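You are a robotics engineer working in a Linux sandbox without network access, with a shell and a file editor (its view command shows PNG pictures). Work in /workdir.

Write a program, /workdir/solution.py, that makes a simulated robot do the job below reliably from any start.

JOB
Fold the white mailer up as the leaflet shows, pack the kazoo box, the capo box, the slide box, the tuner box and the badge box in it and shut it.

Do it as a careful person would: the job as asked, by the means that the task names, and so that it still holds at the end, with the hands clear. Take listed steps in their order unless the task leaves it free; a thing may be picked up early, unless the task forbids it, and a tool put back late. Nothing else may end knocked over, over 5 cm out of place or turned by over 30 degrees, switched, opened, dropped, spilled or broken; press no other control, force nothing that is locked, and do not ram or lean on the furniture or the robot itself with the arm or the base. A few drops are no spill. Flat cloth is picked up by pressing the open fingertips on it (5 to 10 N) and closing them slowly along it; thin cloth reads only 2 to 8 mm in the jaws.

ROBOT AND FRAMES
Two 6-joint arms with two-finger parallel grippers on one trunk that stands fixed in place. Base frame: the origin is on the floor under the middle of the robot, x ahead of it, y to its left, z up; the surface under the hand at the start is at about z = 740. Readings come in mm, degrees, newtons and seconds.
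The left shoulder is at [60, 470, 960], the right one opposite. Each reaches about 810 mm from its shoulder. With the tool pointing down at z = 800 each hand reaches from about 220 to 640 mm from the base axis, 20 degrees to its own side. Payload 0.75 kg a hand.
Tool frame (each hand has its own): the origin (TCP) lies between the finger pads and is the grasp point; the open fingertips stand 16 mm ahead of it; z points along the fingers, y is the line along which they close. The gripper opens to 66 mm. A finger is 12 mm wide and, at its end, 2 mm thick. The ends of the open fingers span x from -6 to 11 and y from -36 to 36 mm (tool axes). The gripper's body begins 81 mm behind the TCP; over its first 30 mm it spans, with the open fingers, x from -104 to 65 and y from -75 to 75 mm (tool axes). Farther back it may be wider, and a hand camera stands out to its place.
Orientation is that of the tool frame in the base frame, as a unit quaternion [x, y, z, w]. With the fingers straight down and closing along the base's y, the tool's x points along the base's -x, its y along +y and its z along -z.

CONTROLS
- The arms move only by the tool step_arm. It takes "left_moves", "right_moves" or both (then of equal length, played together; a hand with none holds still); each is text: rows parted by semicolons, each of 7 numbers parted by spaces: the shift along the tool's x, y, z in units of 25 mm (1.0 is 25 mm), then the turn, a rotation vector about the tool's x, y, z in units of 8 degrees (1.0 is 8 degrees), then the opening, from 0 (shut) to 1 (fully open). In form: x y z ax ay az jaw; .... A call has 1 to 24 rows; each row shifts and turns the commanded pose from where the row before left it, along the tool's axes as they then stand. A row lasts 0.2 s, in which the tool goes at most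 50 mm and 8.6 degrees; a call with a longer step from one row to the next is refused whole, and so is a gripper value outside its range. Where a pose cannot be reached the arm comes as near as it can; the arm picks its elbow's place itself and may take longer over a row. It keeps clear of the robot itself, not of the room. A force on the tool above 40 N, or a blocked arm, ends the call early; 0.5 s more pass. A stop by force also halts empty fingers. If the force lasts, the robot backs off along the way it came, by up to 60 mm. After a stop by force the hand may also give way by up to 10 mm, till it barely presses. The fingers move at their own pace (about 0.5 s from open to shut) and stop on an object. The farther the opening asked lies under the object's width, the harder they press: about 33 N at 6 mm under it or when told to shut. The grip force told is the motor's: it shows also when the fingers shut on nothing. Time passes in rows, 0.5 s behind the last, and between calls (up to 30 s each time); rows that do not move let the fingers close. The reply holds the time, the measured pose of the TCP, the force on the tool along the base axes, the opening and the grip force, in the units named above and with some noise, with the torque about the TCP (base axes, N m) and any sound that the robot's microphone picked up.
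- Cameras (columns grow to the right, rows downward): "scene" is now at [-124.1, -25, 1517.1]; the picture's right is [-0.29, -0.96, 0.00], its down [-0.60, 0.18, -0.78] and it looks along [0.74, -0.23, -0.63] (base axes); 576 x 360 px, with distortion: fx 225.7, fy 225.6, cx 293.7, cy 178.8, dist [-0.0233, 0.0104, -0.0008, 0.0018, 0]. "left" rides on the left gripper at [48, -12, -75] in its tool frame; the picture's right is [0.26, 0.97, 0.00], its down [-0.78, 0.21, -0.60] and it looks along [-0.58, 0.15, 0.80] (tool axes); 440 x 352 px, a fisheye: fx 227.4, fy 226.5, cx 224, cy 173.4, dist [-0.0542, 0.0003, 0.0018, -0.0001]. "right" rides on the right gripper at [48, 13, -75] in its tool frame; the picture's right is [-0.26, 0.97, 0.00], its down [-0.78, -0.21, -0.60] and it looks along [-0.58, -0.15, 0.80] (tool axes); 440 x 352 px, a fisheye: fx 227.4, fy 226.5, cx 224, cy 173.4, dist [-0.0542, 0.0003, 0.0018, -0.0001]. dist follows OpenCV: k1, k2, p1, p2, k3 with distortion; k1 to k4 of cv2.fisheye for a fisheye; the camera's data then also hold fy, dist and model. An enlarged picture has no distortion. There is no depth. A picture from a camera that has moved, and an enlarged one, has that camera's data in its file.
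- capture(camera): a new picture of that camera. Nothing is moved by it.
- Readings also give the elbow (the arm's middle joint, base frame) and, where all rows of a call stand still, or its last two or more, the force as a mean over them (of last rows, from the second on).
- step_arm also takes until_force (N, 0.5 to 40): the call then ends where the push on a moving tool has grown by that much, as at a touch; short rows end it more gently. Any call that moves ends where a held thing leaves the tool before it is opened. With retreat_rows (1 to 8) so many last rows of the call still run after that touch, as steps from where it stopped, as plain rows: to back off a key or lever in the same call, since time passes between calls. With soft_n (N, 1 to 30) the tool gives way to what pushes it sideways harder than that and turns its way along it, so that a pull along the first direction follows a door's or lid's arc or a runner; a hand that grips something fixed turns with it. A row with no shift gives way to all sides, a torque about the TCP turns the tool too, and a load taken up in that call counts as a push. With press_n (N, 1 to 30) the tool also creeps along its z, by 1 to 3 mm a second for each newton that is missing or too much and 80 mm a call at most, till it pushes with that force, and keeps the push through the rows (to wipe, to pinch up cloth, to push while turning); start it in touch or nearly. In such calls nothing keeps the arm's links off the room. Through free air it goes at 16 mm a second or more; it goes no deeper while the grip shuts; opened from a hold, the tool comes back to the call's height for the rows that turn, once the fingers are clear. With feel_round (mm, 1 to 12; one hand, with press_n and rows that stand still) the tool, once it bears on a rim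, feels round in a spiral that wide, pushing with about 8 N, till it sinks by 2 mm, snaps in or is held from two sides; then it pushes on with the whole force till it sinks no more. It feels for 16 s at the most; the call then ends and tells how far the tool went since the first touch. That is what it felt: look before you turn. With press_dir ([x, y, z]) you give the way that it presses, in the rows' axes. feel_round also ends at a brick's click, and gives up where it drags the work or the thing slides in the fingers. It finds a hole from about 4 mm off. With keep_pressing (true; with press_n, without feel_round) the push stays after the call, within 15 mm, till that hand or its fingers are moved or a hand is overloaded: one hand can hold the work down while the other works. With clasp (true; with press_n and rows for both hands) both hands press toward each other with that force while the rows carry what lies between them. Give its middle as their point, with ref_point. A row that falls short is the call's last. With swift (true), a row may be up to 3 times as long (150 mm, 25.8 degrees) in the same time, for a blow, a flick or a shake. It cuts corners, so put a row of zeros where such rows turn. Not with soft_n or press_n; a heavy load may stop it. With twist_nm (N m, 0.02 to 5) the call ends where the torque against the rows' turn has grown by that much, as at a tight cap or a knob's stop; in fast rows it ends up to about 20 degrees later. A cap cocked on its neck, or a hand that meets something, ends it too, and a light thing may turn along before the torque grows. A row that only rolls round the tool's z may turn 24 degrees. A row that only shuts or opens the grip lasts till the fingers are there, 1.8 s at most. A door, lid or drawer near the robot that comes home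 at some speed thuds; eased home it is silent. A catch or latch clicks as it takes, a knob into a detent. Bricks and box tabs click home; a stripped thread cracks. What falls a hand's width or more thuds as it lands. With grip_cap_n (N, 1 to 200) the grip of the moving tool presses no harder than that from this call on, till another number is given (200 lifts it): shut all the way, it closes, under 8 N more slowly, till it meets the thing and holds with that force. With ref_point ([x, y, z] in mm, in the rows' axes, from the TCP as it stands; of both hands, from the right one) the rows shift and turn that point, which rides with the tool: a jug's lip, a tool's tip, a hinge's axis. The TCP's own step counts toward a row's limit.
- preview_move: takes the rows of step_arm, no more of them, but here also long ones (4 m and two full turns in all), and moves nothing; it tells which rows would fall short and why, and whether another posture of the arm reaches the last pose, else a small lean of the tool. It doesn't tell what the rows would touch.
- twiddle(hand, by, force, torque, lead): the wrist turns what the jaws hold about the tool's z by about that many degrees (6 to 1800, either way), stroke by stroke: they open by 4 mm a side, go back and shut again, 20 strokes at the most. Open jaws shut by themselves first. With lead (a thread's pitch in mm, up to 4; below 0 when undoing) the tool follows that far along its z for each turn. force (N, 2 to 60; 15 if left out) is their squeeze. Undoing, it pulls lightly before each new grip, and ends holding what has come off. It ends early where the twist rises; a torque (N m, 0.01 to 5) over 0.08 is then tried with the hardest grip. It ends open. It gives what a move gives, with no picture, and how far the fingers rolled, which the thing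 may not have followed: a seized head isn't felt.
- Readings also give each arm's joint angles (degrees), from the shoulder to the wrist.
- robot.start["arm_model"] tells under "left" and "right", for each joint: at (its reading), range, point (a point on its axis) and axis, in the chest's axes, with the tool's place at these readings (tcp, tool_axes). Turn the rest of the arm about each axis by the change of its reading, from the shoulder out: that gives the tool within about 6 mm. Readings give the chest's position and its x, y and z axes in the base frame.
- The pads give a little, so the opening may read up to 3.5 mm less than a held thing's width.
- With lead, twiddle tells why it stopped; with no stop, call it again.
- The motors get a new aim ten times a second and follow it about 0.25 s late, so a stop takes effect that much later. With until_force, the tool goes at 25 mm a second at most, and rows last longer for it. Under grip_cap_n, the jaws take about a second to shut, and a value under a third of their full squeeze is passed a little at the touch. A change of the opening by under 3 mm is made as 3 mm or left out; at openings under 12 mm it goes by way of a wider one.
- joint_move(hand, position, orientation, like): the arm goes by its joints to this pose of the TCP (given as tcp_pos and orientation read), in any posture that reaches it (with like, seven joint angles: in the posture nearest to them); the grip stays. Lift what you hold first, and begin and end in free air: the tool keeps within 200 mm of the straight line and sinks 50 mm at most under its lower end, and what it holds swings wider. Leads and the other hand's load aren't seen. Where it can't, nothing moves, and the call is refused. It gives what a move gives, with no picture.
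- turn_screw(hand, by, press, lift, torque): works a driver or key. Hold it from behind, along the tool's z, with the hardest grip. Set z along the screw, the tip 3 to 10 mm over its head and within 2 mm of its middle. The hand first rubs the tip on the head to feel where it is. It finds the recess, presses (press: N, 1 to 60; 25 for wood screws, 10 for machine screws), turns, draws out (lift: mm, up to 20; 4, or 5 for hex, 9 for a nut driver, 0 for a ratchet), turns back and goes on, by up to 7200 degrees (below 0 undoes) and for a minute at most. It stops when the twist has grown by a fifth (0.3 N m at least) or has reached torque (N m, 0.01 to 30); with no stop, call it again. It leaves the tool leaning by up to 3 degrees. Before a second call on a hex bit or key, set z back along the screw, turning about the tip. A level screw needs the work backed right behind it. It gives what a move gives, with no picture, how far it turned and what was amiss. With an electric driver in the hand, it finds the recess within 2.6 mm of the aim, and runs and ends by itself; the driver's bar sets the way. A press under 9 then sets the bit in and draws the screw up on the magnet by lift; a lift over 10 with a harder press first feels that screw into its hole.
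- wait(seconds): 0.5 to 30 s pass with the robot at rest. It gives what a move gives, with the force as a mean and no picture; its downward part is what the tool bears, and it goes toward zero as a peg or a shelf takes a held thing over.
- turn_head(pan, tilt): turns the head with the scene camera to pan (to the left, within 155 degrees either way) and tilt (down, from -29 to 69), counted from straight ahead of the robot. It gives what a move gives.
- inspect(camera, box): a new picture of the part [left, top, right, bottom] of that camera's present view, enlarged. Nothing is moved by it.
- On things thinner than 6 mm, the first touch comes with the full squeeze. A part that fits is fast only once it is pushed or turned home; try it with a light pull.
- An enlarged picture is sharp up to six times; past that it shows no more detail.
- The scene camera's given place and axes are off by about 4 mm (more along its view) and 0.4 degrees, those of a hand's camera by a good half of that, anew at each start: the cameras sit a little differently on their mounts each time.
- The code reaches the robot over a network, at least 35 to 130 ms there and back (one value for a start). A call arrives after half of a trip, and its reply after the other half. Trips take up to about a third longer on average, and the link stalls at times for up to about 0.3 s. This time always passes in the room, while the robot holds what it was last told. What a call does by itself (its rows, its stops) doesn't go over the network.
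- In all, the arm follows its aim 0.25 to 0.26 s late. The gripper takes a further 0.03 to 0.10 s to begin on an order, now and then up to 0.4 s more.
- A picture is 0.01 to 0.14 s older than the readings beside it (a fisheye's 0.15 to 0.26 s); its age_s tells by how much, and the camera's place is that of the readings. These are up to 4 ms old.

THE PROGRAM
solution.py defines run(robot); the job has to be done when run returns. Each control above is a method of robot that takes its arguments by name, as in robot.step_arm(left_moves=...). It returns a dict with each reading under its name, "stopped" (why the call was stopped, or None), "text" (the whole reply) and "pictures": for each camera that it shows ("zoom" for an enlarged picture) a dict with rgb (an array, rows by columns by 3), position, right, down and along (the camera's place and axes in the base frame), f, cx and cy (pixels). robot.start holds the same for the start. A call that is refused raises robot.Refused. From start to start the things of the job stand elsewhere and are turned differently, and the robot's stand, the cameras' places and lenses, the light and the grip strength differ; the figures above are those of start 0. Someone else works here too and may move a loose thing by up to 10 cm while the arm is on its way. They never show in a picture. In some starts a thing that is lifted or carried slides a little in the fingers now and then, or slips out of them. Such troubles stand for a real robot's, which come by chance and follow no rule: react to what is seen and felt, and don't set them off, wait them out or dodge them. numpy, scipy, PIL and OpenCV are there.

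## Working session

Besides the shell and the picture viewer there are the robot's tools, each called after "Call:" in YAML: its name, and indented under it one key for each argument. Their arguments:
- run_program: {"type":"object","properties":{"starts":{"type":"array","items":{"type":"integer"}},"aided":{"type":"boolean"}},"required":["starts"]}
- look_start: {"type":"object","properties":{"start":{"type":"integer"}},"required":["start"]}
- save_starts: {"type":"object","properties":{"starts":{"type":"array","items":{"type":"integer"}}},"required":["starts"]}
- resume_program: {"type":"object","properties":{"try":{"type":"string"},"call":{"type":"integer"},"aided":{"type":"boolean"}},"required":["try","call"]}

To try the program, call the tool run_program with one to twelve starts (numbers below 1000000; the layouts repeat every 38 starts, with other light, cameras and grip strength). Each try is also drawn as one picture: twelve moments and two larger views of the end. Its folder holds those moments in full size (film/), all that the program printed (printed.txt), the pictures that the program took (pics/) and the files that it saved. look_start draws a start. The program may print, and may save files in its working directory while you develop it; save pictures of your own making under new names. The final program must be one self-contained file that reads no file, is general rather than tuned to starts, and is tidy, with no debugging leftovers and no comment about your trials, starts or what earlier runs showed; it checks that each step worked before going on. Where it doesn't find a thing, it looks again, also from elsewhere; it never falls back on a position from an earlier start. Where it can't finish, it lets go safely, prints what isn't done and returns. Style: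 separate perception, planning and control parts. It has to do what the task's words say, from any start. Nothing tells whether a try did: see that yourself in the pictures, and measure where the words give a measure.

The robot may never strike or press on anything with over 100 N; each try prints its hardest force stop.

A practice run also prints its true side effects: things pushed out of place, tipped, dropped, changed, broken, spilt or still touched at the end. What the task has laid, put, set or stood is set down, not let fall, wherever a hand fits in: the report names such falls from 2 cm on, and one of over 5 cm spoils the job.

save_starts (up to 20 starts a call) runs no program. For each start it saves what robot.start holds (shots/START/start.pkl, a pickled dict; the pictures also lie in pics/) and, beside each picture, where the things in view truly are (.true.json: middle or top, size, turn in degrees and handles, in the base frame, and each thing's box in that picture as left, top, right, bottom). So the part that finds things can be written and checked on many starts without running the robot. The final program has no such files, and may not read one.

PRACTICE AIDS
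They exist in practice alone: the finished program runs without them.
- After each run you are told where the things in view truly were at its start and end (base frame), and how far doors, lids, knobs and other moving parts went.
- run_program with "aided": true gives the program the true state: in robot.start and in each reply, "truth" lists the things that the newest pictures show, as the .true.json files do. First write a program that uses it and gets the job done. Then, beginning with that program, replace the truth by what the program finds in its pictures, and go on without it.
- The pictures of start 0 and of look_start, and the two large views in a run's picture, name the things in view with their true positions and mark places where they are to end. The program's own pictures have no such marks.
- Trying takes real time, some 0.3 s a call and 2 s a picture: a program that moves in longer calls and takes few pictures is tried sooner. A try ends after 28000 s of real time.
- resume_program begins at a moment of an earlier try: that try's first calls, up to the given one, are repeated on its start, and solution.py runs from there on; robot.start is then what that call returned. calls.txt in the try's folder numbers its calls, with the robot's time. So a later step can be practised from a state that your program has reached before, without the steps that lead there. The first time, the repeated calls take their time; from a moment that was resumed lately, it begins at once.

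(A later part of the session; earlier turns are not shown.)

```bash
cd /workdir; cat src/b_arms.py src/e1_room.py src/e3_stations.py src/d2_tracking.py
```

```text
# ======================================================================================================
# Models: the arms
# ======================================================================================================

SIDE = {LEFT: -1, RIGHT: 1}
SHOULDER = {hand: np.array([60.0, -470 * side, 960]) for hand, side in SIDE.items()}
UPPER_ARM, FOREARM, HAND = np.array([60.0, 0, 300]), 300.0, 200.0
JOINT_LOW = np.array([-175, -104, 2, -175, -105, -175.0])
JOINT_HIGH = np.array([175, 70, 178, 175, 126, 175.0])
FULL_OPENING, FULL_SQUEEZE = 66.0, 200
TIP = np.array([2.5, 0, 16])                      # between the fingertips, tool frame
TRUNK_FRONT = 184.0                               # the hands stay ahead of this

# Corners of the gripper's body, and spheres (x, y, z, radius) that cover it.
HAND_CORNERS = np.vstack([grid((-19, 21), (-75, 75), (-72, -97)), grid([-104], (-22, 22), (-95, -118)),
                          grid([65], (-22, 22), (-72, -88)), grid((-35, 35), (-35, 35), (-130, -200))])
HAND_SPHERES = np.vstack([grid([1], (-54, -27, 0, 27, 54), [-84], [23]), grid([0], [0], (-130, -165, -200), [36]),
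                          [[46, 0, -80, 24], [-78, 0, -105, 28], [-45, 0, -100, 22]]])
FOREARM_SPHERES = np.linspace(0.2, 1, 5)          # shares of the way from wrist to elbow

# The soft joints: give under gravity (deg per N m), under a push (N m per deg), and their dead band (deg).
SAG = np.array([0, 0.175, 0.1, 0.5, 0.3, 0])
STIFFNESS = np.array([2.9, 4.4, 5.0, 1.0, 2.3, 0.45])
DEAD_BAND = np.array([0.155, 0.55, 0.45, 0.18, 0.28, 0.19])
DEAD_BAND_PER_LOAD = np.array([0, 0.42, 0, 0, 0, 0])


def links(hand, q):
    """Elbow, wrist and the orientations of the six links."""
    signs = (SIDE[hand], 1, 1, SIDE[hand], 1, SIDE[hand])
    turns = [spin(axis, sign * q[..., i]) for i, (axis, sign) in enumerate(zip((2, 1, 1, 2, 1, 2), signs))]
    R = list(itertools.accumulate(turns, np.matmul))
    elbow = SHOULDER[hand] + R[1] @ UPPER_ARM
    return elbow, elbow + R[2][..., 2] * FOREARM, R


def tool_pose(hand, q):
    _, wrist, R = links(hand, q)
    return frame(R[5], wrist + R[5][..., 2] * HAND)


def joint_angles(hand, T):
    """Inverse kinematics with the elbow up and the wrist bent forward; NaN where out of reach."""
    w = T[..., :3, 3] - T[..., :3, 2] * HAND - SHOULDER[hand]
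    upper, crook = norm(UPPER_ARM), atand(UPPER_ARM[0], UPPER_ARM[2])
    with np.errstate(invalid='ignore'):
        bend = np.degrees(np.arccos((norm(w) ** 2 - upper ** 2 - FOREARM ** 2) / (2 * upper * FOREARM)))
    pan = atand(w[..., 1], w[..., 0])
    lift = atand(norm(w[..., :2]), w[..., 2]) - atand(FOREARM * sind(bend), upper + FOREARM * cosd(bend))
    M = np.swapaxes(spin(2, pan) @ spin(1, lift + bend), -1, -2) @ T[..., :3, :3]
    side = SIDE[hand]
    return np.stack([side * pan, lift - crook, bend + crook, side * atand(M[..., 1, 2], M[..., 0, 2]),
                     atand(norm(M[..., :2, 2]), M[..., 2, 2]), side * atand(M[..., 2, 1], -M[..., 2, 0])], -1)


def joint_axes(hand, q):
    """A point on each joint's axis, and its direction."""
    elbow, wrist, R = links(hand, q)
    side, shoulder = SIDE[hand], SHOULDER[hand]
    return (np.array([shoulder, shoulder, elbow, wrist, wrist, wrist]),
            np.array([side * Z, R[0][:, 1], R[0][:, 1], side * R[2][:, 2], R[3][:, 1], side * R[5][:, 2]]))


def joint_torques(hand, q, point, force):
    """Torques (N m) about the six axes of a force that acts at a point."""
    origins, axes = joint_axes(hand, q)
    return (np.cross(point - origins, force) * axes).sum(1) / 1000


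def gravity_torques(hand, q):
    elbow, wrist, R = links(hand, q)
    masses = ((2, 0.79, SHOULDER[hand] + R[1] @ [20, 0, 205]), (3, 0.74, elbow + 0.6 * (wrist - elbow)),
              (6, 0.95, wrist + R[5][:, 2] * 90))
    return sum(joint_torques(hand, q, centre, -9.81 * mass * Z) * (np.arange(6) < borne_by)
               for borne_by, mass, centre in masses)


def finger_spheres(opening):
    return np.array([[2.5, side * (opening / 2 + out), z, radius] for side in (-1, 1)
                     for out, z, radius in ((1, 10, 6), (3, -10, 10), (7, -35, 15), (10, -60, 19))])


def arm_spheres(hand, q, opening):
    """Centres and radii of spheres that cover fingers, gripper and forearm."""
    elbow, wrist, _ = links(hand, q)
    spheres = np.vstack([finger_spheres(opening), HAND_SPHERES])
    forearm = wrist[..., None, :] + (elbow - wrist)[..., None, :] * FOREARM_SPHERES[:, None]
    centres = np.concatenate([apply(tool_pose(hand, q), spheres[:, :3]), forearm], -2)
    return centres, np.r_[spheres[:, 3], [40] * len(FOREARM_SPHERES)]


def pointing(point, along, closing, part=TIP):
    """The tool pose that puts a part of the hand at a point, with given finger and closing directions."""
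    along = unit(along)
    closing = unit(closing - along * np.dot(closing, along))
    R = np.stack([np.cross(closing, along), closing, along], 1)
    return frame(R, point - R @ part)


def fingertip(side, opening):
    return TIP + Y * side * (opening / 2 + 0.5)


@dataclass
class Kinematics:
    """One arm's map between joint readings and where its tool really is."""
    hand: str
    offsets: np.ndarray = field(default_factory=lambda: np.zeros(6))
    displacement: np.ndarray = field(default_factory=lambda: np.zeros(3))

    def pose(self, q):
        return shift(*self.displacement) @ tool_pose(self.hand, q + self.offsets)

    def joints(self, T):
        return joint_angles(self.hand, shift(*-self.displacement) @ T) - self.offsets

    def spheres(self, q, opening):
        centres, radii = arm_spheres(self.hand, q + self.offsets, opening)
        return centres + self.displacement, radii


def read_pose(reply, hand):
    return frame(Rotation.from_quat(reply[hand + '_orientation']).as_matrix(), reply[hand + '_tcp_pos'])


def read_joints(reply, hand):
    """The joint readings, sharpened with the finer digits of the pose reading."""
    q = np.delete(np.array(reply[hand + '_joint angles'], float), 2)
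    read, model = read_pose(reply, hand), tool_pose(hand, q)
    origins, axes = joint_axes(hand, q)
    rates = np.vstack([np.radians(np.cross(axes, model[:3, 3] - origins).T) / 0.25, axes.T / 0.06, np.eye(6) / 0.05])
    gaps = np.r_[(read - model)[:3, 3] / 0.25, turn_vector(read @ inverse(model)) / 0.06, np.zeros(6)]
    return q + np.linalg.lstsq(rates, gaps, rcond=None)[0]
# ======================================================================================================
# Planning: room to move
# ======================================================================================================

LOADED_BOARD, CLOTH_HEIGHT = 35.0, 55.0
PARKED = {hand: pointing(np.array([285, -540 * side, 1045.0]), -Z, Y) for hand, side in SIDE.items()}


class Room:
    """Distances to what must not be touched: the robot's trunk, the leaflet and the things on the table."""

    def __init__(self, survey=None, load=LOADED_BOARD):
        x, y = np.meshgrid(MAP_X, MAP_Y, indexing='ij')
        heights, self.table = np.zeros(x.shape), np.ones(x.shape, bool)
        if survey:
            self.table = survey.table
            heights[survey.clutter] = CLOTH_HEIGHT
            heights[survey.board] = BOARD_HEIGHT
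            heights[ndimage.binary_erosion(survey.board, iterations=3)] = load
            across, back, _ = apply(inverse(lying(survey.leaflet)), np.dstack([x, y, x * 0])).transpose(2, 0, 1)
            (_, foot, _), _, (half, ridge, top), _ = LEAFLET_FACE
            easel = (np.abs(across) < half + 5) & (back > foot - 5) & (back < -foot)
            heights[easel] = np.interp(back, [foot - 10, ridge], [0, top])[easel]
        levels = np.arange(0, 400, CELL)
        taken = (levels < heights[..., None]) | ((x < TRUNK_FRONT)[..., None] & (levels > 25))
        self.distances, self.insets = self.depths(~taken), self.depths(self.table)

    @staticmethod
    def depths(mask):
        return ((ndimage.distance_transform_edt(mask) - ndimage.distance_transform_edt(~mask)) * CELL).astype(np.float32)

    @staticmethod
    def look_up(values, points):
        cells = (np.nan_to_num(points) - [MAP_X[0], MAP_Y[0], TABLE]) / CELL + 0.5
        return values[tuple(np.clip(cells[..., i], 0, n - 1).astype(np.int32) for i, n in enumerate(values.shape))]

    def clearance(self, points):
        return self.look_up(self.distances, points) - CELL / 2

    def inset(self, points):
        """How far points lie within the table's edge."""
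        return self.look_up(self.insets, points) - CELL / 2


def joint_path(arm, poses):
    """Joint readings along a path of poses, without jumps of the wrist."""
    return np.unwrap(arm.joints(poses), period=360, axis=-2)


def joint_leeway(q):
    """How far a posture is from the joints' ends, from a stretched elbow and from a straight wrist."""
    ends = np.minimum(q - JOINT_LOW, JOINT_HIGH - 3 - q).min(-1)
    return np.nan_to_num(np.minimum(ends, np.minimum((q[..., 2] - 27) * 0.7, q[..., 4] - 12)), nan=-50)


def ease(arm, room, paths):
    """The least leeway along paths (..., n, 4, 4), in degrees of the joints and half millimetres of room."""
    spheres = np.vstack([HAND_SPHERES, [[*TIP - 5 * Z, 5], [0, 0, -35, 22]]])
    free = (room.clearance(apply(paths, spheres[:, :3])) - spheres[:, 3]).min(-1) / 2
    return np.minimum(joint_leeway(joint_path(arm, paths)), free).min(-1)


def plan_travel(arm, room, start, goal, opening, obstacles):
    """A joint path between two postures that keeps off the table, the room and the obstacle points."""
    tree = cKDTree(obstacles)

    def clearances(path):
        centres, radii = arm.spheres(path, opening)
        fixed = np.minimum(room.clearance(centres), centres[..., 2] - TABLE) - radii
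        return np.minimum(fixed[:, :-len(FOREARM_SPHERES)].min(1), (tree.query(centres)[0] - radii).min(1))

    def through(postures):
        return np.vstack([start] + [np.linspace(a, b, int(np.abs(b - a).max() / 2.5) + 2)[1:]
                                    for a, b in zip([start] + postures, postures)])

    def raised(q, height):
        pose = arm.pose(q)
        inward = unit((SHOULDER[arm.hand] + 150 * X - pose[:3, 3]) * [1, 1, 0])
        options = arm.joints(np.array([shift(*(height * Z + pull * inward)) @ pose for pull in (0, 30, 60, 100)]))
        return list(options[joint_leeway(options) > 0][:1])

    routes = [[]] + [raised(start, up) + raised(goal, down) for up, down in
                     ((0, 50), (50, 0), (50, 50), (110, 110), (0, 170), (170, 0), (170, 170), (240, 240))]
    routes += [raised(start, up) + [arm.joints(PARKED[arm.hand])] + raised(goal, up) for up in (0, 80, 170)]
    best = (-np.inf, None)
    for route in routes:
        path = through(route + [goal])
        free = clearances(path)
        steps = np.arange(len(path))
        wanted = np.minimum(np.minimum(free[0] + 2 * steps, free[-1] + 2 * steps[::-1]) - 4, 22)
        spare = (free - wanted).min()
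        if spare >= 0:
            return path[::-2][::-1]
        if spare > best[0]:
            best = spare, path
    if best[0] < -15:
        raise Setback(f'no free way for the {arm.hand} hand')
    return best[1]


def plan_calibration(arm, room, blank, mount, count):
    """Postures, as unlike each other as may be, from which the hand camera sees much of the blank."""
    rng = np.random.default_rng(0)
    n = 6000
    tilt = spin(2, rng.uniform(-180, 180, n))
    R = tilt @ spin(0, rng.uniform(0, 55, n)) @ np.swapaxes(tilt, 1, 2) @ spin(2, rng.uniform(-180, 180, n)) @ spin(1, 180)
    tips = apply(blank, rng.uniform((-200, -450, 55), (200, 300, 150), (n, 3)))
    poses = frame(R, tips - R @ TIP)
    rim = apply(inverse(poses @ mount), apply(blank, BLANK_RIM[::3]))
    seen = (np.abs(rim[..., 0]) < 1.1 * rim[..., 2]) & (rim[..., 1] > -0.8 * rim[..., 2]) & (rim[..., 1] < 0.3 * rim[..., 2])
    worth = (seen * np.minimum(300 / norm(rim), 1)).mean(1)
    usable = (ease(arm, room, poses[:, None]) > 14) & (apply(poses, HAND_CORNERS)[..., 2].min(1) > TABLE + 50)
    order = np.argsort(-worth * usable)[:max(min(np.sum(usable & (worth > 0.3)), 500), min(usable.sum(), 60))]
    postures = arm.joints(poses[order])
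    scaled = postures / (postures.std(0) + 1e-6)
    chosen = [0]
    while len(chosen) < count:
        chosen.append(int(norm(scaled[:, None] - scaled[chosen]).min(1).argmax()))
    tour = [chosen.pop(0)]
    while chosen:
        tour.append(chosen.pop(int(np.abs(postures[chosen] - postures[tour[-1]]).max(1).argmin())))
    return postures[tour]
# ======================================================================================================
# Planning: where the mailer has to lie for each step
# ======================================================================================================

@dataclass
class Crease:
    """How a panel is folded by straddling its hinge."""
    panel: str
    length: float
    enough: float           # rest angle to reach
    overbend: float         # angle to which it is pushed for that
    squeeze: float          # N on the edge while lifting
    press: float            # N on the pinning finger
    first_lean: float = 33
    lean: float = 52
    widest_pin: float = 14

    def gain(self, angle):
        """By how much a stroke raises the rest angle."""
        return np.interp(angle, [0, 20, 45, self.enough + 5], [13, 16, 20, 2])


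CREASES = {crease.panel: crease for crease in (
    [Crease(f'{side} wall', SIDE_LENGTH, 72, 175, 10, 20) for side in SIDES]
    + [Crease(f'{side} wing', WING_LENGTH, 86, 172, 7.5, 18) for side in SIDES]
    + [Crease('flap', FLAP_LENGTH, 66, 140, 10, 18), Crease('wall top', 56, 18, 0, 7.5, 21, 45, 45, 5.5)])}
EAR_FOLDED, EAR_SQUARE, BACK_WALL_CREASED, LID_SHUT = 60, 86, 18, 86
SLIDES = (0, 45, 90)
FOOTING = np.array([(-85, -75, 0), (85, -75, 0), (-60, 110, 0), (60, 110, 0.0)])


def roll_strokes(angles, slide):
    grip = WallGrip('near', 55, min(angles['near wall'] - 3, 75), [np.eye(4), shift(y=-slide)], 92)
    grip.variants = [(1, 25)]
    return [grip, FrontRoll(angles['wall top'] + angles['inner wall'], slide), TuckIn(slide)]


@dataclass
class Task:
    """What a step asks of the mailer's place."""
    ways: list              # alternatives, each a list of strokes
    footing: np.ndarray = field(default_factory=lambda: FOOTING)    # points that need the table under them

    def way_merits(self, arms, room, places):
        poses = lying(places)
        return np.array([np.min([stroke.merits(arms, room, poses).max(1) for stroke in way], 0) - 0.5 * i
                         for i, way in enumerate(self.ways)])

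    def leeway(self, arms, room, places, angles):
        """The leeway of hands and card at each place."""
        leeway = np.minimum(card_leeway(room, places, angles), room.inset(apply(lying(places), self.footing)).min(1) / 2)
        hopeful = leeway > -5
        leeway[~hopeful] = -50
        if hopeful.any():
            leeway[hopeful] = np.minimum(leeway[hopeful], self.way_merits(arms, room, places[hopeful]).max(0))
        return leeway


def card_leeway(room, places, angles):
    rims = shell(angles, rims_only=True)
    return in_batches(lambda some: room.clearance(apply(lying(some), rims)).min(1), places) / 2


def folding_task(name, angles):
    crease, now = CREASES[name], angles[name]
    stages = [now] + [angle for angle in (30, 55, 74) if now + 5 < angle < crease.enough + 4]
    fingers = grid([-crease.length - 8 if now < Straddle.FLAT else 0, 40], (-10, 10), [0])
    return Task([[Straddle(crease, angle) for angle in stages]], np.vstack([FOOTING, apply(hinge_frame(name), fingers)]))


def task_for(step, angles):
    if step in CREASES:
        return folding_task(step, angles)
    if step.endswith('ear'):
        return Task([[EarRoll(*step.split()[:2], angles)]])
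    if step == 'front wall':
        return Task([roll_strokes(angles, slide) for slide in SLIDES])
    if step == 'latch':
        return Task([[Latch()]])
    if step == 'back wall':
        return Task([[Clamp(), LidLift(angles)] + [EarFlatten(side, 70) for side in SIDES]])
    return Task([[Packing()] if step == 'packing' else [LidPush(), FlapTuck()]])


# The steps in their order, with the angles at which each leaves the card.
AGENDA = {
    'near wall': {'near wall': 75}, 'far wall': {'far wall': 75},
    'far front ear': {'far front ear': 75}, 'far back ear': {'far back ear': 75},
    'near front ear': {'near front ear': 75}, 'near back ear': {'near back ear': 75},
    'wall top': {'wall top': 22},
    'front wall': {'front wall': 90, 'wall top': 72, 'inner wall': 108, 'near wall': 89, 'far wall': 89,
                   'near front ear': 90, 'far front ear': 90},
    'latch': {'wall top': 80, 'inner wall': 100},
    'far wing': {'far wing': 90}, 'near wing': {'near wing': 90}, 'flap': {'flap': 70},
    'back wall': {'back wall': 30, 'flap': 66, 'near back ear': 90, 'far back ear': 90},
    'packing': {},
    'lid': {'back wall': 89, 'lid': 92, 'flap': 88}}
LID_PARTS = ('far wing', 'near wing', 'flap')
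# Steps of one stage may be taken in any order.
STAGE = {step: stage for step in AGENDA for stage in ('near wall', 'far wall', 'ear', 'wing') if step.endswith(stage)}
STAGE['far wall'] = 'near wall'


@dataclass
class Move:
    worth: float
    leeway: float
    place: np.ndarray
    stroke: Stroke


class StationPlanner:
    """Chooses places for the mailer that suit a step, and as many of the following steps as may be."""
    PLACES = grid(span(290, 560, 15), span(-510, -90, 15), span(154, 214, 6))
    ENOUGH, GOOD = 1.0, 6.0
    WELL_IN_VIEW = -380

    def __init__(self, arms, survey):
        self.arms, self.tables = arms, {}
        self.full_room, self.cleared_room = Room(survey), Room(survey, BOARD_HEIGHT)

    def room(self, step):
        return self.cleared_room if step == 'lid' else self.full_room

    def leeway(self, step, places, angles):
        return task_for(step, angles).leeway(self.arms, self.room(step), places, angles)

    def suits(self, step, mailer):
        return self.leeway(step, mailer.place[None], mailer.angles)[0]

    def outlook(self, step, angles):
        """For every place, how many of the following steps could be done there too."""
        angles, count, still = dict(angles), 0, 1.0
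        for name in list(AGENDA)[list(AGENDA).index(step):]:
            if name != step:
                if name not in self.tables:
                    self.tables[name] = self.leeway(name, self.PLACES, angles)
                still = np.minimum(still, np.clip(self.tables[name] / self.GOOD, 0, 1))
                count = count + still
            angles.update(AGENDA[name])
        return count

    @staticmethod
    def routes(room, mailer, goal, stopovers):
        """The freest ways to the goal, straight or by one of the stopovers, each with what it lacks of room."""
        detours = norm((stopovers - mailer.place) * [1, 1, 3]) + norm((stopovers - goal) * [1, 1, 3])
        middles = np.vstack([(mailer.place + goal) / 2, stopovers[np.argsort(detours)[:360:3]]])
        ways = np.concatenate([np.linspace(mailer.place, middles, 6, axis=1), np.linspace(middles, goal, 6, axis=1)[:, 1:]], 1)
        leeway = card_leeway(room, ways.reshape(-1, 3), mailer.angles).reshape(len(ways), -1)
        lack = np.minimum(leeway.min(1) - min(leeway[0, 0] - 1.5, leeway[0, -1] - 1, 1), 0)
        return [(ways[i], lack[i]) for i in np.argsort(-lack, kind='stable')[:12]]

    def mover(self, room, mailer, route):
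        """A bound stroke that takes the mailer along a route, and its leeway."""
        moves = inverse(mailer.pose) @ lying(route)
        strokes = [WallGrip(side, y, min(mailer.angles[f'{side} wall'] + 10, 89), moves)
                   for y in (15, -15, 45, -45) for side in SIDES if mailer.angles[f'{side} wall'] > 55] or [Drag(moves)]
        merits = [stroke.merits(self.arms, room, mailer.pose[None]).max() - 0.3 * i for i, stroke in enumerate(strokes)]
        return strokes[np.argmax(merits)].bind(self.arms, room, mailer.pose), max(merits)

    def choose(self, steps, mailer):
        """One of the steps, and the move that has to come before it, if any."""
        leeways = {step: self.suits(step, mailer) for step in steps}
        for step in sorted(steps, key=lambda step: mailer.angles.get(step, 0) < 5):
            if leeways[step] >= self.ENOUGH:
                return step, None
        moves = {step: move for step in steps for move in [self.next_move(step, mailer)] if move}
        step = max(steps, key=leeways.get)
        if leeways[step] > -6 and all(move.leeway < leeways[step] + 2 for move in moves.values()):
            return step, None
        if not moves:
            raise Setback(f'there is no room to work on the {step}')
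        return max(moves.items(), key=lambda pair: pair[1].worth)

    def next_move(self, step, mailer):
        """The best place for a step that the mailer can be taken to, or None."""
        room = self.room(step)
        can_turn = max(mailer.angles[f'{side} wall'] for side in SIDES) > 55
        places = self.PLACES if can_turn else np.unique(self.PLACES * [1, 1, 0] + Z * mailer.place[2], axis=0)
        leeway = self.leeway(step, places, mailer.angles)
        worth = 2 * np.minimum(leeway, self.GOOD) + 0.3 * leeway - 0.008 * norm((places - mailer.place) * [1, 1, 2])
        worth += 0.03 * np.minimum(places[:, 1] - self.WELL_IN_VIEW, 0) + (self.outlook(step, mailer.angles) if can_turn else 0)
        stopovers = places[card_leeway(room, places, mailer.angles) > 2]
        makeshift, least = None, -6
        for i in np.argsort(-worth)[:15]:
            nearby = places[i] + (grid(span(-9, 9, 3), span(-9, 9, 4.5), span(-4, 4, 2) if can_turn else [0])
                                  if -8 < leeway[i] < self.GOOD else np.zeros((1, 3)))
            finer = self.leeway(step, nearby, mailer.angles)
            for route, lack in self.routes(room, mailer, nearby[finer.argmax()], stopovers) if finer.max() > least else []:
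                stroke, merit = self.mover(room, mailer, route)
                tightest = min(merit, lack, finer.max())
                if tightest > least:
                    makeshift, least = Move(worth[i] + 2 * tightest, finer.max(), route[-1], stroke), tightest
                if tightest == 0:
                    return makeshift
        return makeshift
@dataclass
class Doubt:
    """How far the mailer may be from what is expected of it."""
    slack: float = 2.0
    former: dict = field(default_factory=dict)      # angles of worked hinges before the action
    vague: bool = False

    def note(self, mailer, angles, slack, vague):
        self.slack, self.vague = max(self.slack, slack), self.vague or vague
        self.former = {**{name: mailer.angles[name] for name in angles}, **self.former}
```

```bash
cd /workdir; wc dev/*.py | tail -20; grep -n "^def \|^class " dev/ops.py; cat runs/063_start24/notes.txt | head -90
```

```text
   21    73   992 dev/arm0.py
   71   209  4166 dev/base.py
   45   117  2452 dev/fit0.py
   27   107  1739 dev/model.py
  289  1238 21052 dev/ops.py
  194   821 12111 dev/rig.py
  647  2565 42512 total
2:def fake(g,n=None,th=0,dx=0,dy=0,dyaw=0):
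6:def drag(g,h,dx,dy,dyaw=0,N=8,jaw=0.,at=(0,0),pr=False):
15:def edge(L,th): return np.array([-L*cd(th)-1.5*sd(th),1.5+L*sd(th)-1.5*cd(th)])
16:def contact(L,a,th,p):
21:def room(L,a,th,p):
23:def plan_cycle(L,th,top,lean,amax=14):
40:def cycle(g,h,n,along,L,top=175,S=11,N=17,lean=55,th=None,frame=None,show=0,ang=None,amax=14):
78:def fold(g,h,n,along,L,goal,top,lean=52,**k):
83:def ear(g,h,n,top=158,d=42,dep=13):
93:def hold(g,h,F,u,along,lean,N):
97:def roll(g,tilt=40,xl=55,xr=-50):
107:def tuckin(g,x=-60,beta=15,uB=36):
120:def pinch_side(g,h,n,y,beta,ang=92,dep=24,N=8):
128:def roll2(g,tilt=33,xl=72):
142:def tuckin(g,leave,x=-50,beta=0):
156:def pinch_side(g,h,n,y,beta,ang=71,dep=24,N=8):
165:def roll2(g,tilt=33,xl=72):
181:def carry(g,h,x,y,yaw,n='right side',at=10):
190:def shift(g,h,name,to,yaw,high):
200:def home(g,h): g.jgo(h,pose([300,-300*SGN[h],960],[0,0,-1],[0,1,0]))
201:def lidrep(g,h,t,*more):
206:def liftlid(g,h='right',steps=(20,45,70,90),t0=25,t1=-45,k=.12):
216:def pin(g,h,x,y,z,tilt=35,N=12):
221:def lidpt(M,b,l,s,off=0): return tf(place(M,{'back wall':b,'lid':l},'lid'),[0,144.6+s,-off])
222:def pusher(M,b,l,s,tau,off=0,x=0):
224:def pusher(M,b,l,s,tau,off=0,x=0):
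226:def clampW(M,y,tilt): return lambda dep,dy=0:M@pose([106.5,y+dy,53.5-dep],[0,sd(tilt),-cd(tilt)],[1,0,0])
227:def clamp(g,h,y=-45,tilt=42,N=12):
231:def unclamp(g,h,W):
233:def liftlid(g,h='right',steps=(20,45,70,90),t0=20,t1=-10,k=.12):
243:def flatten(g,h,n,top=184,r=40,lean=15):
251:def flappt(M,b,l,f,r,off=0): return tf(place(M,{'back wall':b,'lid':l,'lid flap':f},'lid flap'),[0,317.6+r,-off])
252:def tucker(M,b,l,f,r,off=0,tau=55,x=30):
254:def sweep(g,h='right'):
259:def stopW(M,x=30,tau=55): return lambda y,z:pose(tf(M,[x,y,z]),M[:3,:3]@[0,sd(tau),-cd(tau)],M[:3,0],TIP+[3,0,0])
260:def liftlid(g,h='right',top=100):
272:def close(g):
279:def tuck2(g):
calibrated right [ 1.1  0.2 -0.1 -2.8  1.3  2. ] @56
calibrated left [-0.7 -0.1  0.3  1.8  1.2  0.3] @105
  look 106 (397,-129,194.8)  
move_mailer [ 380.  -210.   194.8] @107 t=188
  look 110 (397,-129,194.7)  
  look 117 (387,-191,195.2)  
fold far wall @118 t=208
  look 121 (387,-191,195.1)  
  level -4.5
  look 136 (375,-198,195.8)  
SETBACK the far wall stands at 0 degrees only
let_go @137 t=239
  look 139 (375,-198,195.8)  
fold far wall @140 t=243
  look 142 (375,-198,195.7)  
  level -2.5
  look 163 (367,-201,195.7) fw=12 
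fold far wall @164 t=273
  look 176 (356,-205,194.9) fw=29 
fold far wall @177 t=300
  look 187 (343,-210,194.5) fw=40 
move_mailer [ 380.  -210.   194.5] @188 t=328
  look 191 (343,-210,194.5)  
  look 200 (375,-208,194.7)  
fold far wall @201 t=351
  look 204 (375,-208,194.6)  
  look 217 (375,-209,195.1) fw=64 
fold far wall @218 t=389
  look 230 (371,-213,195.5) fw=83 ffe=-17 fbe=-18 
move_mailer [ 440. -345.  184.] @231 t=414
  look 241 (438,-346,183.8)  
fold near wall @242 t=434
  look 244 (438,-346,184.1)  
  level -4.0
  look 262 (443,-346,183.7)  
SETBACK the near wall stands at 0 degrees only
let_go @263 t=461
  look 265 (443,-346,183.6)  
fold near wall @266 t=466
  look 268 (443,-346,183.7)  
  level -1.5
  look 291 (447,-345,183.3) nw=14 
fold near wall @292 t=498
  look 305 (452,-345,183.7) nw=31 
fold near wall @306 t=533
  look 317 (456,-345,183.6) nw=53 
fold near wall @318 t=561
STOP call 327 stopped in row 2 (right hand): the force on the tool passed its limit at 42 N (the readings are from after the
SETBACK stopped in row 2 (right hand): the force on the tool passed its limit at 42 N (the reading
let_go @328 t=581
  look 332 (283,-463,269.0) bw=-2 nw=77 nfe=-3 nbe=-3  tilt 60
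move_mailer [ 425. -195.  184.] @333 t=591
  look 335 (355,-288,275.0) FW=3 wt=2 bw=5  tilt 14
SETBACK the mailer has been moved
let_go @336 t=595
  look 338 (356,-288,275.0)   tilt 14
fold_ear far back ear @339 t=598
  look 342 (356,-288,275.0) l=5 fbe=-15  tilt 14
  look 354 (401,-37,147.0) FW=1 bw=1 l=1 fw=78 fbe=-20  tilt 1
SETBACK the far back ear stands at -20 degrees only
let_go @355 t=629
  look 357 (401,-37,147.0)   tilt 1
move_mailer [ 425. -195.  184.] @358 t=634
  look 360 (401,-37,147.0) nfe=-2  tilt 1
  look 370 (425,-196,184.2) nw=78 
fold_ear far back ear @371 t=655
  look 373 (425,-196,183.9) fbe=-15 
  look 385 (466,-159,162.3) fw=83 fbe=59 
SETBACK the far back ear stands at 59 degrees only
let_go @386 t=683
  look 388 (466,-159,162.3)  
fold_ear far back ear @389 t=686
  look 391 (466,-159,162.5)  
  look 401 (469,-157,160.8) fbe=79 
fold_ear near front ear @402 t=709
  look 404 (469,-157,161.0)  
  look 415 (451,-165,154.5) nfe=75 
fold_ear near back ear @416 t=735
  look 418 (451,-165,154.6)  
  look 428 (431,-128,170.1) nbe=66 
move_mailer [ 425. -330.  184.] @429 t=761
  look 433 (431,-128,170.1)  
  look 445 (422,-328,184.1)  
fold_ear far front ear @446 t=789
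  look 448 (422,-328,184.0)  
  look 460 (425,-333,187.2) ffe=77 
fold wall top @461 t=817
  look 463 (425,-333,187.2)  
  level -2.0
  look 485 (424,-336,187.4) wt=14 iw=-1 
```

```bash
cd /workdir; sed -n 14,82p dev/ops.py; sed -n 142,180p dev/ops.py; cat src/zz_exp.py; tail -n +91 runs/063_start24/notes.txt
```

```text
    arm.F=np.zeros(3); g.line(h,W(1,90),v=12); fake(g,dx=dx,dy=dy); M2,A=look(g,'base'); print('drag',(M2-M)[:2,3],vr(M2[:3,:3]@M[:3,:3].T)[2].round(1),'->',M2[:2,3])
def edge(L,th): return np.array([-L*cd(th)-1.5*sd(th),1.5+L*sd(th)-1.5*cd(th)])
def contact(L,a,th,p):
    """opening at which the outer finger touches the flap"""
    e=np.array([-cd(p),sd(p)]); w=np.array([sd(p),cd(p)]); v=edge(L,th)-[a,3]
    d=v@e-.087*max(v@w,0); n=np.array([-sd(th),-cd(th)])
    return d if th-p<95 else (1.5-np.array([a,1.5])@n)/(e@n)
def room(L,a,th,p):
    v=edge(L,th)+3*np.array([sd(th),cd(th)])-[a,3]; return v@[-cd(p),sd(p)]+.087*(v@[sd(p),cd(p)])
def plan_cycle(L,th,top,lean,amax=14):
    a=min(64-L*cd(th)-1.5*sd(th),L+9)
    if th<43:
        a=min(a-2.5,amax); s=max(L*sd(th)-3,0); path=[]
        for p in np.arange(0,lean+.1,1.5):
            e=np.array([-cd(p),sd(p)]); c=np.array([a,1.5])+s*np.array([sd(p),cd(p)]); b=c@e
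            path.append((p,min(-b+np.sqrt(max(b*b-c@c+L*L,0))-.087*s,66)))
        return a,path
    path=[]
    for t in np.arange(th,top+.1,3.):
        r=min(.62*L,a*.75); tip=np.array([-r*cd(t),1.5+r*sd(t)])+1.5*np.array([-sd(t),-cd(t)])-[a,3]
        p=np.clip(min((t-max(th,60))*.8,np.degrees(np.arctan2(tip[1],-tip[0]))),0,46)
        if t>120:
            while room(L,a,t,p)<2 and p<46: p+=.5
            if room(L,a,t,p)<0: break
        path.append((p,min(contact(L,a,t,p),66)))
    return a,path
def cycle(g,h,n,along,L,top=175,S=11,N=17,lean=55,th=None,frame=None,show=0,ang=None,amax=14):
    M,A=look(g,n); F=hinge(M,{},frame or n,along); ang=ang or (lambda A:A.get(n,0)); th=ang(A) if th is None else th; arm=g.a[h]
    a,path=plan_cycle(L,th,top,lean,amax); flat=th<5; lift=th<43; p0=-6.5 if flat else 0
    def pad(o,d): return FT(o[0],d/66)+[-6*np.sign(o[1]),0,0]
    def W(o,x,z,p,d):
        R=pose([0,0,0],[-sd(p),0,-cd(p)],[o[0],0,0])[:3,:3]@ry(o[1]); return F@H(R,[x,0,z]-R@pad(o,d))
    sg=max([(s,b) for s in (1,-1) for b in (0,8,-8,16,-16,24,-24)],key=lambda sg:min(feasible(g,h,[W(sg,a,80,p0,66)]+[W(sg,a,1,p,d) for p,d in path if p<47]),4)-abs(sg[1])*.01)
    path=[x for x in path if tf(W(sg,a,1,*x),BODY)[:,2].min()>745]
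    def say(t):
        M,A=look(g,n); print('  ',t,g.tip(h,hinge(M,A,frame or n,along),pad(sg,g.r[h+'_opening'])),F[:3,:3].T@g.r[h+'_contact_force'],g.r[h+'_opening'],g.r[h+'_finger_force'],'angle %.0f'%ang(A))
    a0=a if lift else a-10
    g.jgo(h,W(sg,a0,95,p0,66),jaw=1.); g.line(h,W(sg,a0,L*sd(th)+(18 if flat else 12),p0,66),v=12); g.settle(h)
    if not lift: g.line(h,W(sg,a0,9,0,66),W(sg,a,9,0,66),v=5)
    if flat:
        lev=lambda p:W(sg,a,-2-66*sd(p),p,66)
        g.line(h,lev(p0),v=4); arm.F=np.array([0,0,-N*.8]); arm.Fp=TIP; ts=[]
        for p in np.arange(p0,2,.5):
            g.jrun({h:g.qs(h,[lev(p)]*(1 if ts else 3))}); ts.append(F[:3,1]@g.r[h+'_ft_torque']); drop=max(ts)-ts[-1]
            if drop>.7 or drop>.35 and ts[-2]-ts[-1]<.08: break
        print('   level',p.round(1),(np.array(ts)*100).round()); path=[(x+p+2.6,y) for x,y in [(x,path[0][1]) for x in (-2,-1)]+path]
    else: g.line(h,W(sg,a,1,p0,66),v=4)
    arm.F=np.array([0,0,-N*1.]); arm.Fp=pad(sg,66)
    if not flat: g.grip(h,1.,n=2)
    if lift:
        g.grip(h,45/66,n=3 if S>8 else 7,grip_cap_n=S)
        if show: say('shut')
    for part in np.array_split(np.array(path),max(show,1)):
        r=g.jrun({h:g.qs(h,[W(sg,a,1,p,d) for p,d in part])},{h:[max(d-(12 if lift else 1),0)/66 for p,d in part]},grip_cap_n=S if lift else 30)
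        say(part[-1].round())
        if r['stopped']: break
    p=part[-1][0]; d=g.r[h+'_opening']; arm.F=np.array([0,0,-N*.7]); g.stops=0
    back=[(p,d)]+[(x,y) for x,y in path[::-2] if y>d]
    if lift: back=[(p,x) for x in np.arange(min(d,65),66,3.)]; back+=[(x,66) for x in np.arange(p,5,-5)]
    back+=[(back[-1][0],66)]; back=[(min(x,45+y/8),y) for x,y in back]
    g.jrun({h:g.qs(h,[W(sg,a,1,*x) for x in back])},{h:[x[1]/66 for x in back]})
    arm.F=np.zeros(3); g.line(h,W(sg,a-2,6,5,66),W(sg,a-4,100,5,66),v=12,jaw=1.)
    fake(g,n,th*.6+22)
    M2,A=look(g,n); print('cycle',n,'a=%.0f'%a,sg,'%.0f -> %.0f'%(th,ang(A)),'moved',(M2-M)[:2,3],'call',g.n); return ang(A)
def fold(g,h,n,along,L,goal,top,lean=52,**k):
    M,A=look(g,n); th=(k.get('ang') or (lambda A:A.get(n,0)))(A)
    for i in range(7):
        if th>=goal: break
        th=cycle(g,h,n,along,L,top,lean=33 if th<5 else lean,**k)
def tuckin(g,leave,x=-50,beta=0):
    R='right'; M,A=look(g,'front wall'); F=hinge(M,{},'front wall',0); a=g.a[R]
    def W(o,u,z,p,d):
        Rr=rx(beta)@pose([0,0,0],[-sd(p),0,-cd(p)],[o,0,0])[:3,:3]; return F@H(Rr,[u,-x,z]-Rr@FT(o,d/66))
    land=[(48,50,25,66),(47,40,25,66),(44,31,22,66)]
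    path=[(37,21,15,54),(27,13,10,36),(18,10,5,20),(9,10,0,9)]
    o=max((1,-1),key=lambda o:feasible(g,R,[W(o,60,120,25,66)]+[W(o,*p) for p in land+path])+(3 if tf(inv(F)@W(o,0,0,0,66),[-104,0,0])[1]>-x else -30))
    g.jgo(R,W(o,75,115,25,66),jaw=1.); g.line(R,W(o,49,75,25,66),v=10); g.settle(R)
    say=lambda t:rep(g,R,t,'front wall',g.tip(R,F,FT(o,g.r[R+'_opening']/66)))
    g.line(R,*[W(o,*p) for p in land],v=4); say('land'); leave(); say('left off')
    for p,q in zip(land[-1:]+path,path):
        P=np.linspace(p,q,5)[1:]; g.jrun({R:g.qs(R,[W(o,*k) for k in P])},{R:P[:,3]/66}); say('tuck')
    g.grip(R,0,5,grip_cap_n=200); say('shut')
    return lambda *p:W(o,*p)
def pinch_side(g,h,n,y,beta,ang=71,dep=24,N=8):
    M,A=look(g,n); s=-1 if 'left' in n else 1; now=[ang]
    def W(o,dep,ang): return place(M,{n:ang},n)@pose([s*(158.8-dep),y,1.5],[-s*cd(beta),-sd(beta),0],[0,0,o])
    o=max((1,-1),key=lambda o:feasible(g,h,[W(o,-60,ang),W(o,dep,ang),W(o,dep,92)])+(3 if tf(inv(M)@W(o,0,90),[-104,0,0])[1]>y else -30))
    g.jgo(h,W(o,-60,ang),jaw=.8); g.line(h,W(o,dep,ang),v=10); g.settle(h); g.grip(h,0,n=6,grip_cap_n=200)
    a=g.a[h]; a.F=np.array([0,0,-N*1.]); a.Fp=TIP; g.grip(h,0,2); rep(g,h,'pinch',n)
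    def to(x): g.jrun({h:g.qs(h,[W(o,dep,t) for t in np.linspace(now[0],x,8)])}); now[0]=x
    def off(): a.F=np.zeros(3); g.grip(h,.7); g.line(h,W(o,-70,now[0]),v=12)
    return to,off
def roll2(g,tilt=33,xl=72):
    L,R='left','right'; to,off=pinch_side(g,R,'right side',55,25); M,A=look(g,'front wall'); F=hinge(M,{},'front wall',0)
    W=lambda u,z:F@pose([u,-xl,z],[sd(tilt),0,-cd(tilt)],[0,1,0]); rho=A['inner wall']+A.get('wall top',0)
    ue,ze=-53-61*cd(rho),1.5+61*sd(rho); u0=ue-5+(ze-11.3)*.445
    g.jgo(L,W(-140,110),jaw=0.); g.line(L,W(-130,40),W(u0-15,9),v=12); g.settle(L)
    arc=lambda a,b:[W(-r*cd(p),1.5+r*sd(p)) for p in np.arange(a,b+1,10) for r in [np.interp(p,[20,35,50,75,100],[92,83,78,78,86])]]
    top=lambda a,b,r=40:[W(3-r*cd(t)-4*sd(t),57+r*sd(t)-4*cd(t)) for t in np.arange(a,b+1,10)]
    for i,P in enumerate(([W(u0+3,9),W(u0+11,22)]+arc(22,32),arc(42,62),arc(72,82),arc(92,102),top(135,155),top(165,185),top(195,215))):
        if i==3: to(92); rep(g,L,'erect','front wall')
        if i==5: g.a[L].F=np.array([0,0,-5.]); g.a[L].Fp=TIP
        g.line(L,*P,v=5); M,A=rep(g,L,'roll','front wall',g.tip(L,F),tf(inv(F)@g.goal(L),TIP))
        if i==2 and A['front wall']<30 and not os.environ.get('DRY'): raise RuntimeError
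    g.save('roll',F=F)
    off(); rep(g,L,'off','front wall')
    g.save('off',F=F)
    return W
def exp_level(self, stroke, crease):
    rig = self.rig; F = stroke.base @ stroke.hinge; sign, roll = stroke.variant; axis = F[:3, 1]
    leans = span(-7, 3, 0.5); poses = [stroke.at(lean, z=max(-2 - FULL_OPENING * sind(lean), 1)) for lean in leans]
    rig.line(RIGHT, poses[0], step=4); rig.bear(RIGHT, 0.8 * crease.press); rig.grip(RIGHT, FULL_OPENING, rows=2); R = []
    for lean, pose in zip(leans, poses):
        rig.follow(RIGHT, [pose]); P = inverse(F) @ rig.pose(RIGHT); i = apply(P, stroke.pad(66)); o = apply(P, stroke.pad(66) * [1, -1, 1])
        R.append([lean, atand(o[2] - i[2], 67), o[2], i[2], i[0], axis @ rig.reply['right_ft_torque'] * 10, rig.reply['right_contact_force'][2]])
    note('variant', stroke.variant, 'q', rig.joints(RIGHT)); note(np.array2string(np.array(R).T, precision=1, max_line_width=200))
    rig.bear(RIGHT, 0); rig.line(RIGHT, stroke.at(0, z=10), stroke.at(0, z=95)); raise Setback('exp')
def exp_sweep(folder, call, names):
    resumed(folder, call); Folding.level = exp_level
    def carry_out(w):
        w.prepare(); w.planner = StationPlanner(w.kinematics(), w.survey); w.room = w.planner.full_room
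        for n in names:
            if n in ('near wall', 'far wall', 'wall top', 'flap', 'near wing', 'far wing') and w.planner.suits(n, w.mailer) > -3:
                try: w.fold(n)
                except Setback as e: pass
    Job.carry_out = carry_out
fold wall top @486 t=848
  look 498 (423,-338,187.5) wt=22 
move_mailer [ 425. -285.  190.] @499 t=876
  look 501 (423,-338,187.5)  
  look 512 (424,-286,189.8)  
roll_front_wall @513 t=894
  look 528 (408,-205,188.2) FW=58 wt=50 iw=8 nw=75 nfe=79 ffe=81 
  look 535 (408,-185,187.3) FW=86 wt=71 iw=49 nw=87 nfe=89 nbe=58 fw=87 ffe=89 
tuck_in @536 t=937
  look 554 (419,-175,188.0) wt=59 iw=79  tilt 14
latch @555 t=977
  look 572 (373,-166,188.0) wt=50 iw=85  tilt 5
SETBACK the tabs of the front wall did not click
let_go @573 t=998
  look 575 (240,-609,180.0)   tilt 6
move_mailer [ 410. -210.  184.] @576 t=1003
  look 578 (414,-666,270.0)   tilt 6
SETBACK the mailer has been moved
let_go @579 t=1008
  look 581 (242,-610,180.0)   tilt 8
move_mailer [ 410. -210.  184.] @582 t=1013
  look 584 (417,-667,270.0)   tilt 9
SETBACK the mailer has been moved
let_go @585 t=1018
  look 587 (240,-608,180.0)   tilt 10
move_mailer [ 410. -210.  184.] @588 t=1023
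  look 590 (416,-665,270.0)   tilt 10
SETBACK the mailer has been moved
let_go @591 t=1028
  look 593 (243,-609,181.0)   tilt 12
move_mailer [ 410. -210.  184.] @594 t=1033
  look 596 (419,-660,271.0)   tilt 13
SETBACK the mailer has been moved
let_go @597 t=1038
  look 599 (244,-608,180.0)   tilt 14
move_mailer [ 410. -210.  184.] @600 t=1043
  look 602 (416,-660,270.0)   tilt 15
SETBACK the mailer has been moved
let_go @603 t=1048
  look 605 (246,-608,180.0)   tilt 16
move_mailer [ 410. -210.  184.] @606 t=1053
  look 608 (420,-659,270.0)   tilt 16
SETBACK the mailer has been moved
let_go @609 t=1058
end 610 cpu 23
```

```bash
cd /workdir; ls runs/063_start24 | head -20; sed -n '324,328p' runs/063_start24/calls.txt | cut -c1-400; grep -n "STOP\|^roll\|^tuck\|^latch" runs/063_start{0,21,7}/notes.txt | cut -c1-170; grep -n "fold near wall" runs/063_start7/notes.txt | head -3; grep -B3 -A1 STOP runs/063_start{0,21,7}/notes.txt | grep "^.*fold" | cut -c1-100
```

```text
calls.txt
ck.pkl
film
film.png
fixed.pkl
looks.pkl
notes.txt
pics
printed.txt
solution.py
324 569.6 s step_arm
325 575.5 s step_arm
326 579.0 s step_arm
327 579.8 s step_arm
328 580.6 s joint_move
runs/063_start0/notes.txt:43:STOP call 282 stopped in row 3 (right hand): the force on the tool passed its limit at 40 N (the readings are from after the
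runs/063_start0/notes.txt:57:STOP call 324 stopped in row 3 (right hand): the force on the tool passed its limit at 40 N (the readings are from after the
runs/063_start21/notes.txt:13:STOP call 168 stopped in row 2 (right hand): the force on the tool passed its limit at 44 N (the readings are from after the
runs/063_start21/notes.txt:16:STOP call 170 stopped in row 1 (right hand): the force on the tool passed its limit at 45 N (the readings are from after the
runs/063_start21/notes.txt:36:STOP call 276 stopped in row 2 (right hand): the force on the tool passed its limit at 40 N (the readings are from after the
runs/063_start21/notes.txt:73:roll_front_wall @445 t=775
runs/063_start21/notes.txt:76:tuck_in @468 t=820
runs/063_start21/notes.txt:81:roll_front_wall @489 t=861
runs/063_start21/notes.txt:88:roll_front_wall @520 t=921
runs/063_start21/notes.txt:95:roll_front_wall @551 t=980
runs/063_start21/notes.txt:102:roll_front_wall @582 t=1040
runs/063_start21/notes.txt:112:roll_front_wall @628 t=1123
runs/063_start21/notes.txt:118:roll_front_wall @656 t=1185
4:fold near wall @107 t=193
11:fold near wall @132 t=227
18:fold near wall @160 t=262
runs/063_start0/notes.txt-fold near wall @268 t=463
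runs/063_start0/notes.txt-fold near wall @311 t=520
runs/063_start21/notes.txt-fold near wall @144 t=247
runs/063_start21/notes.txt-fold near wall @159 t=278
runs/063_start21/notes.txt-fold far wall @269 t=473
```

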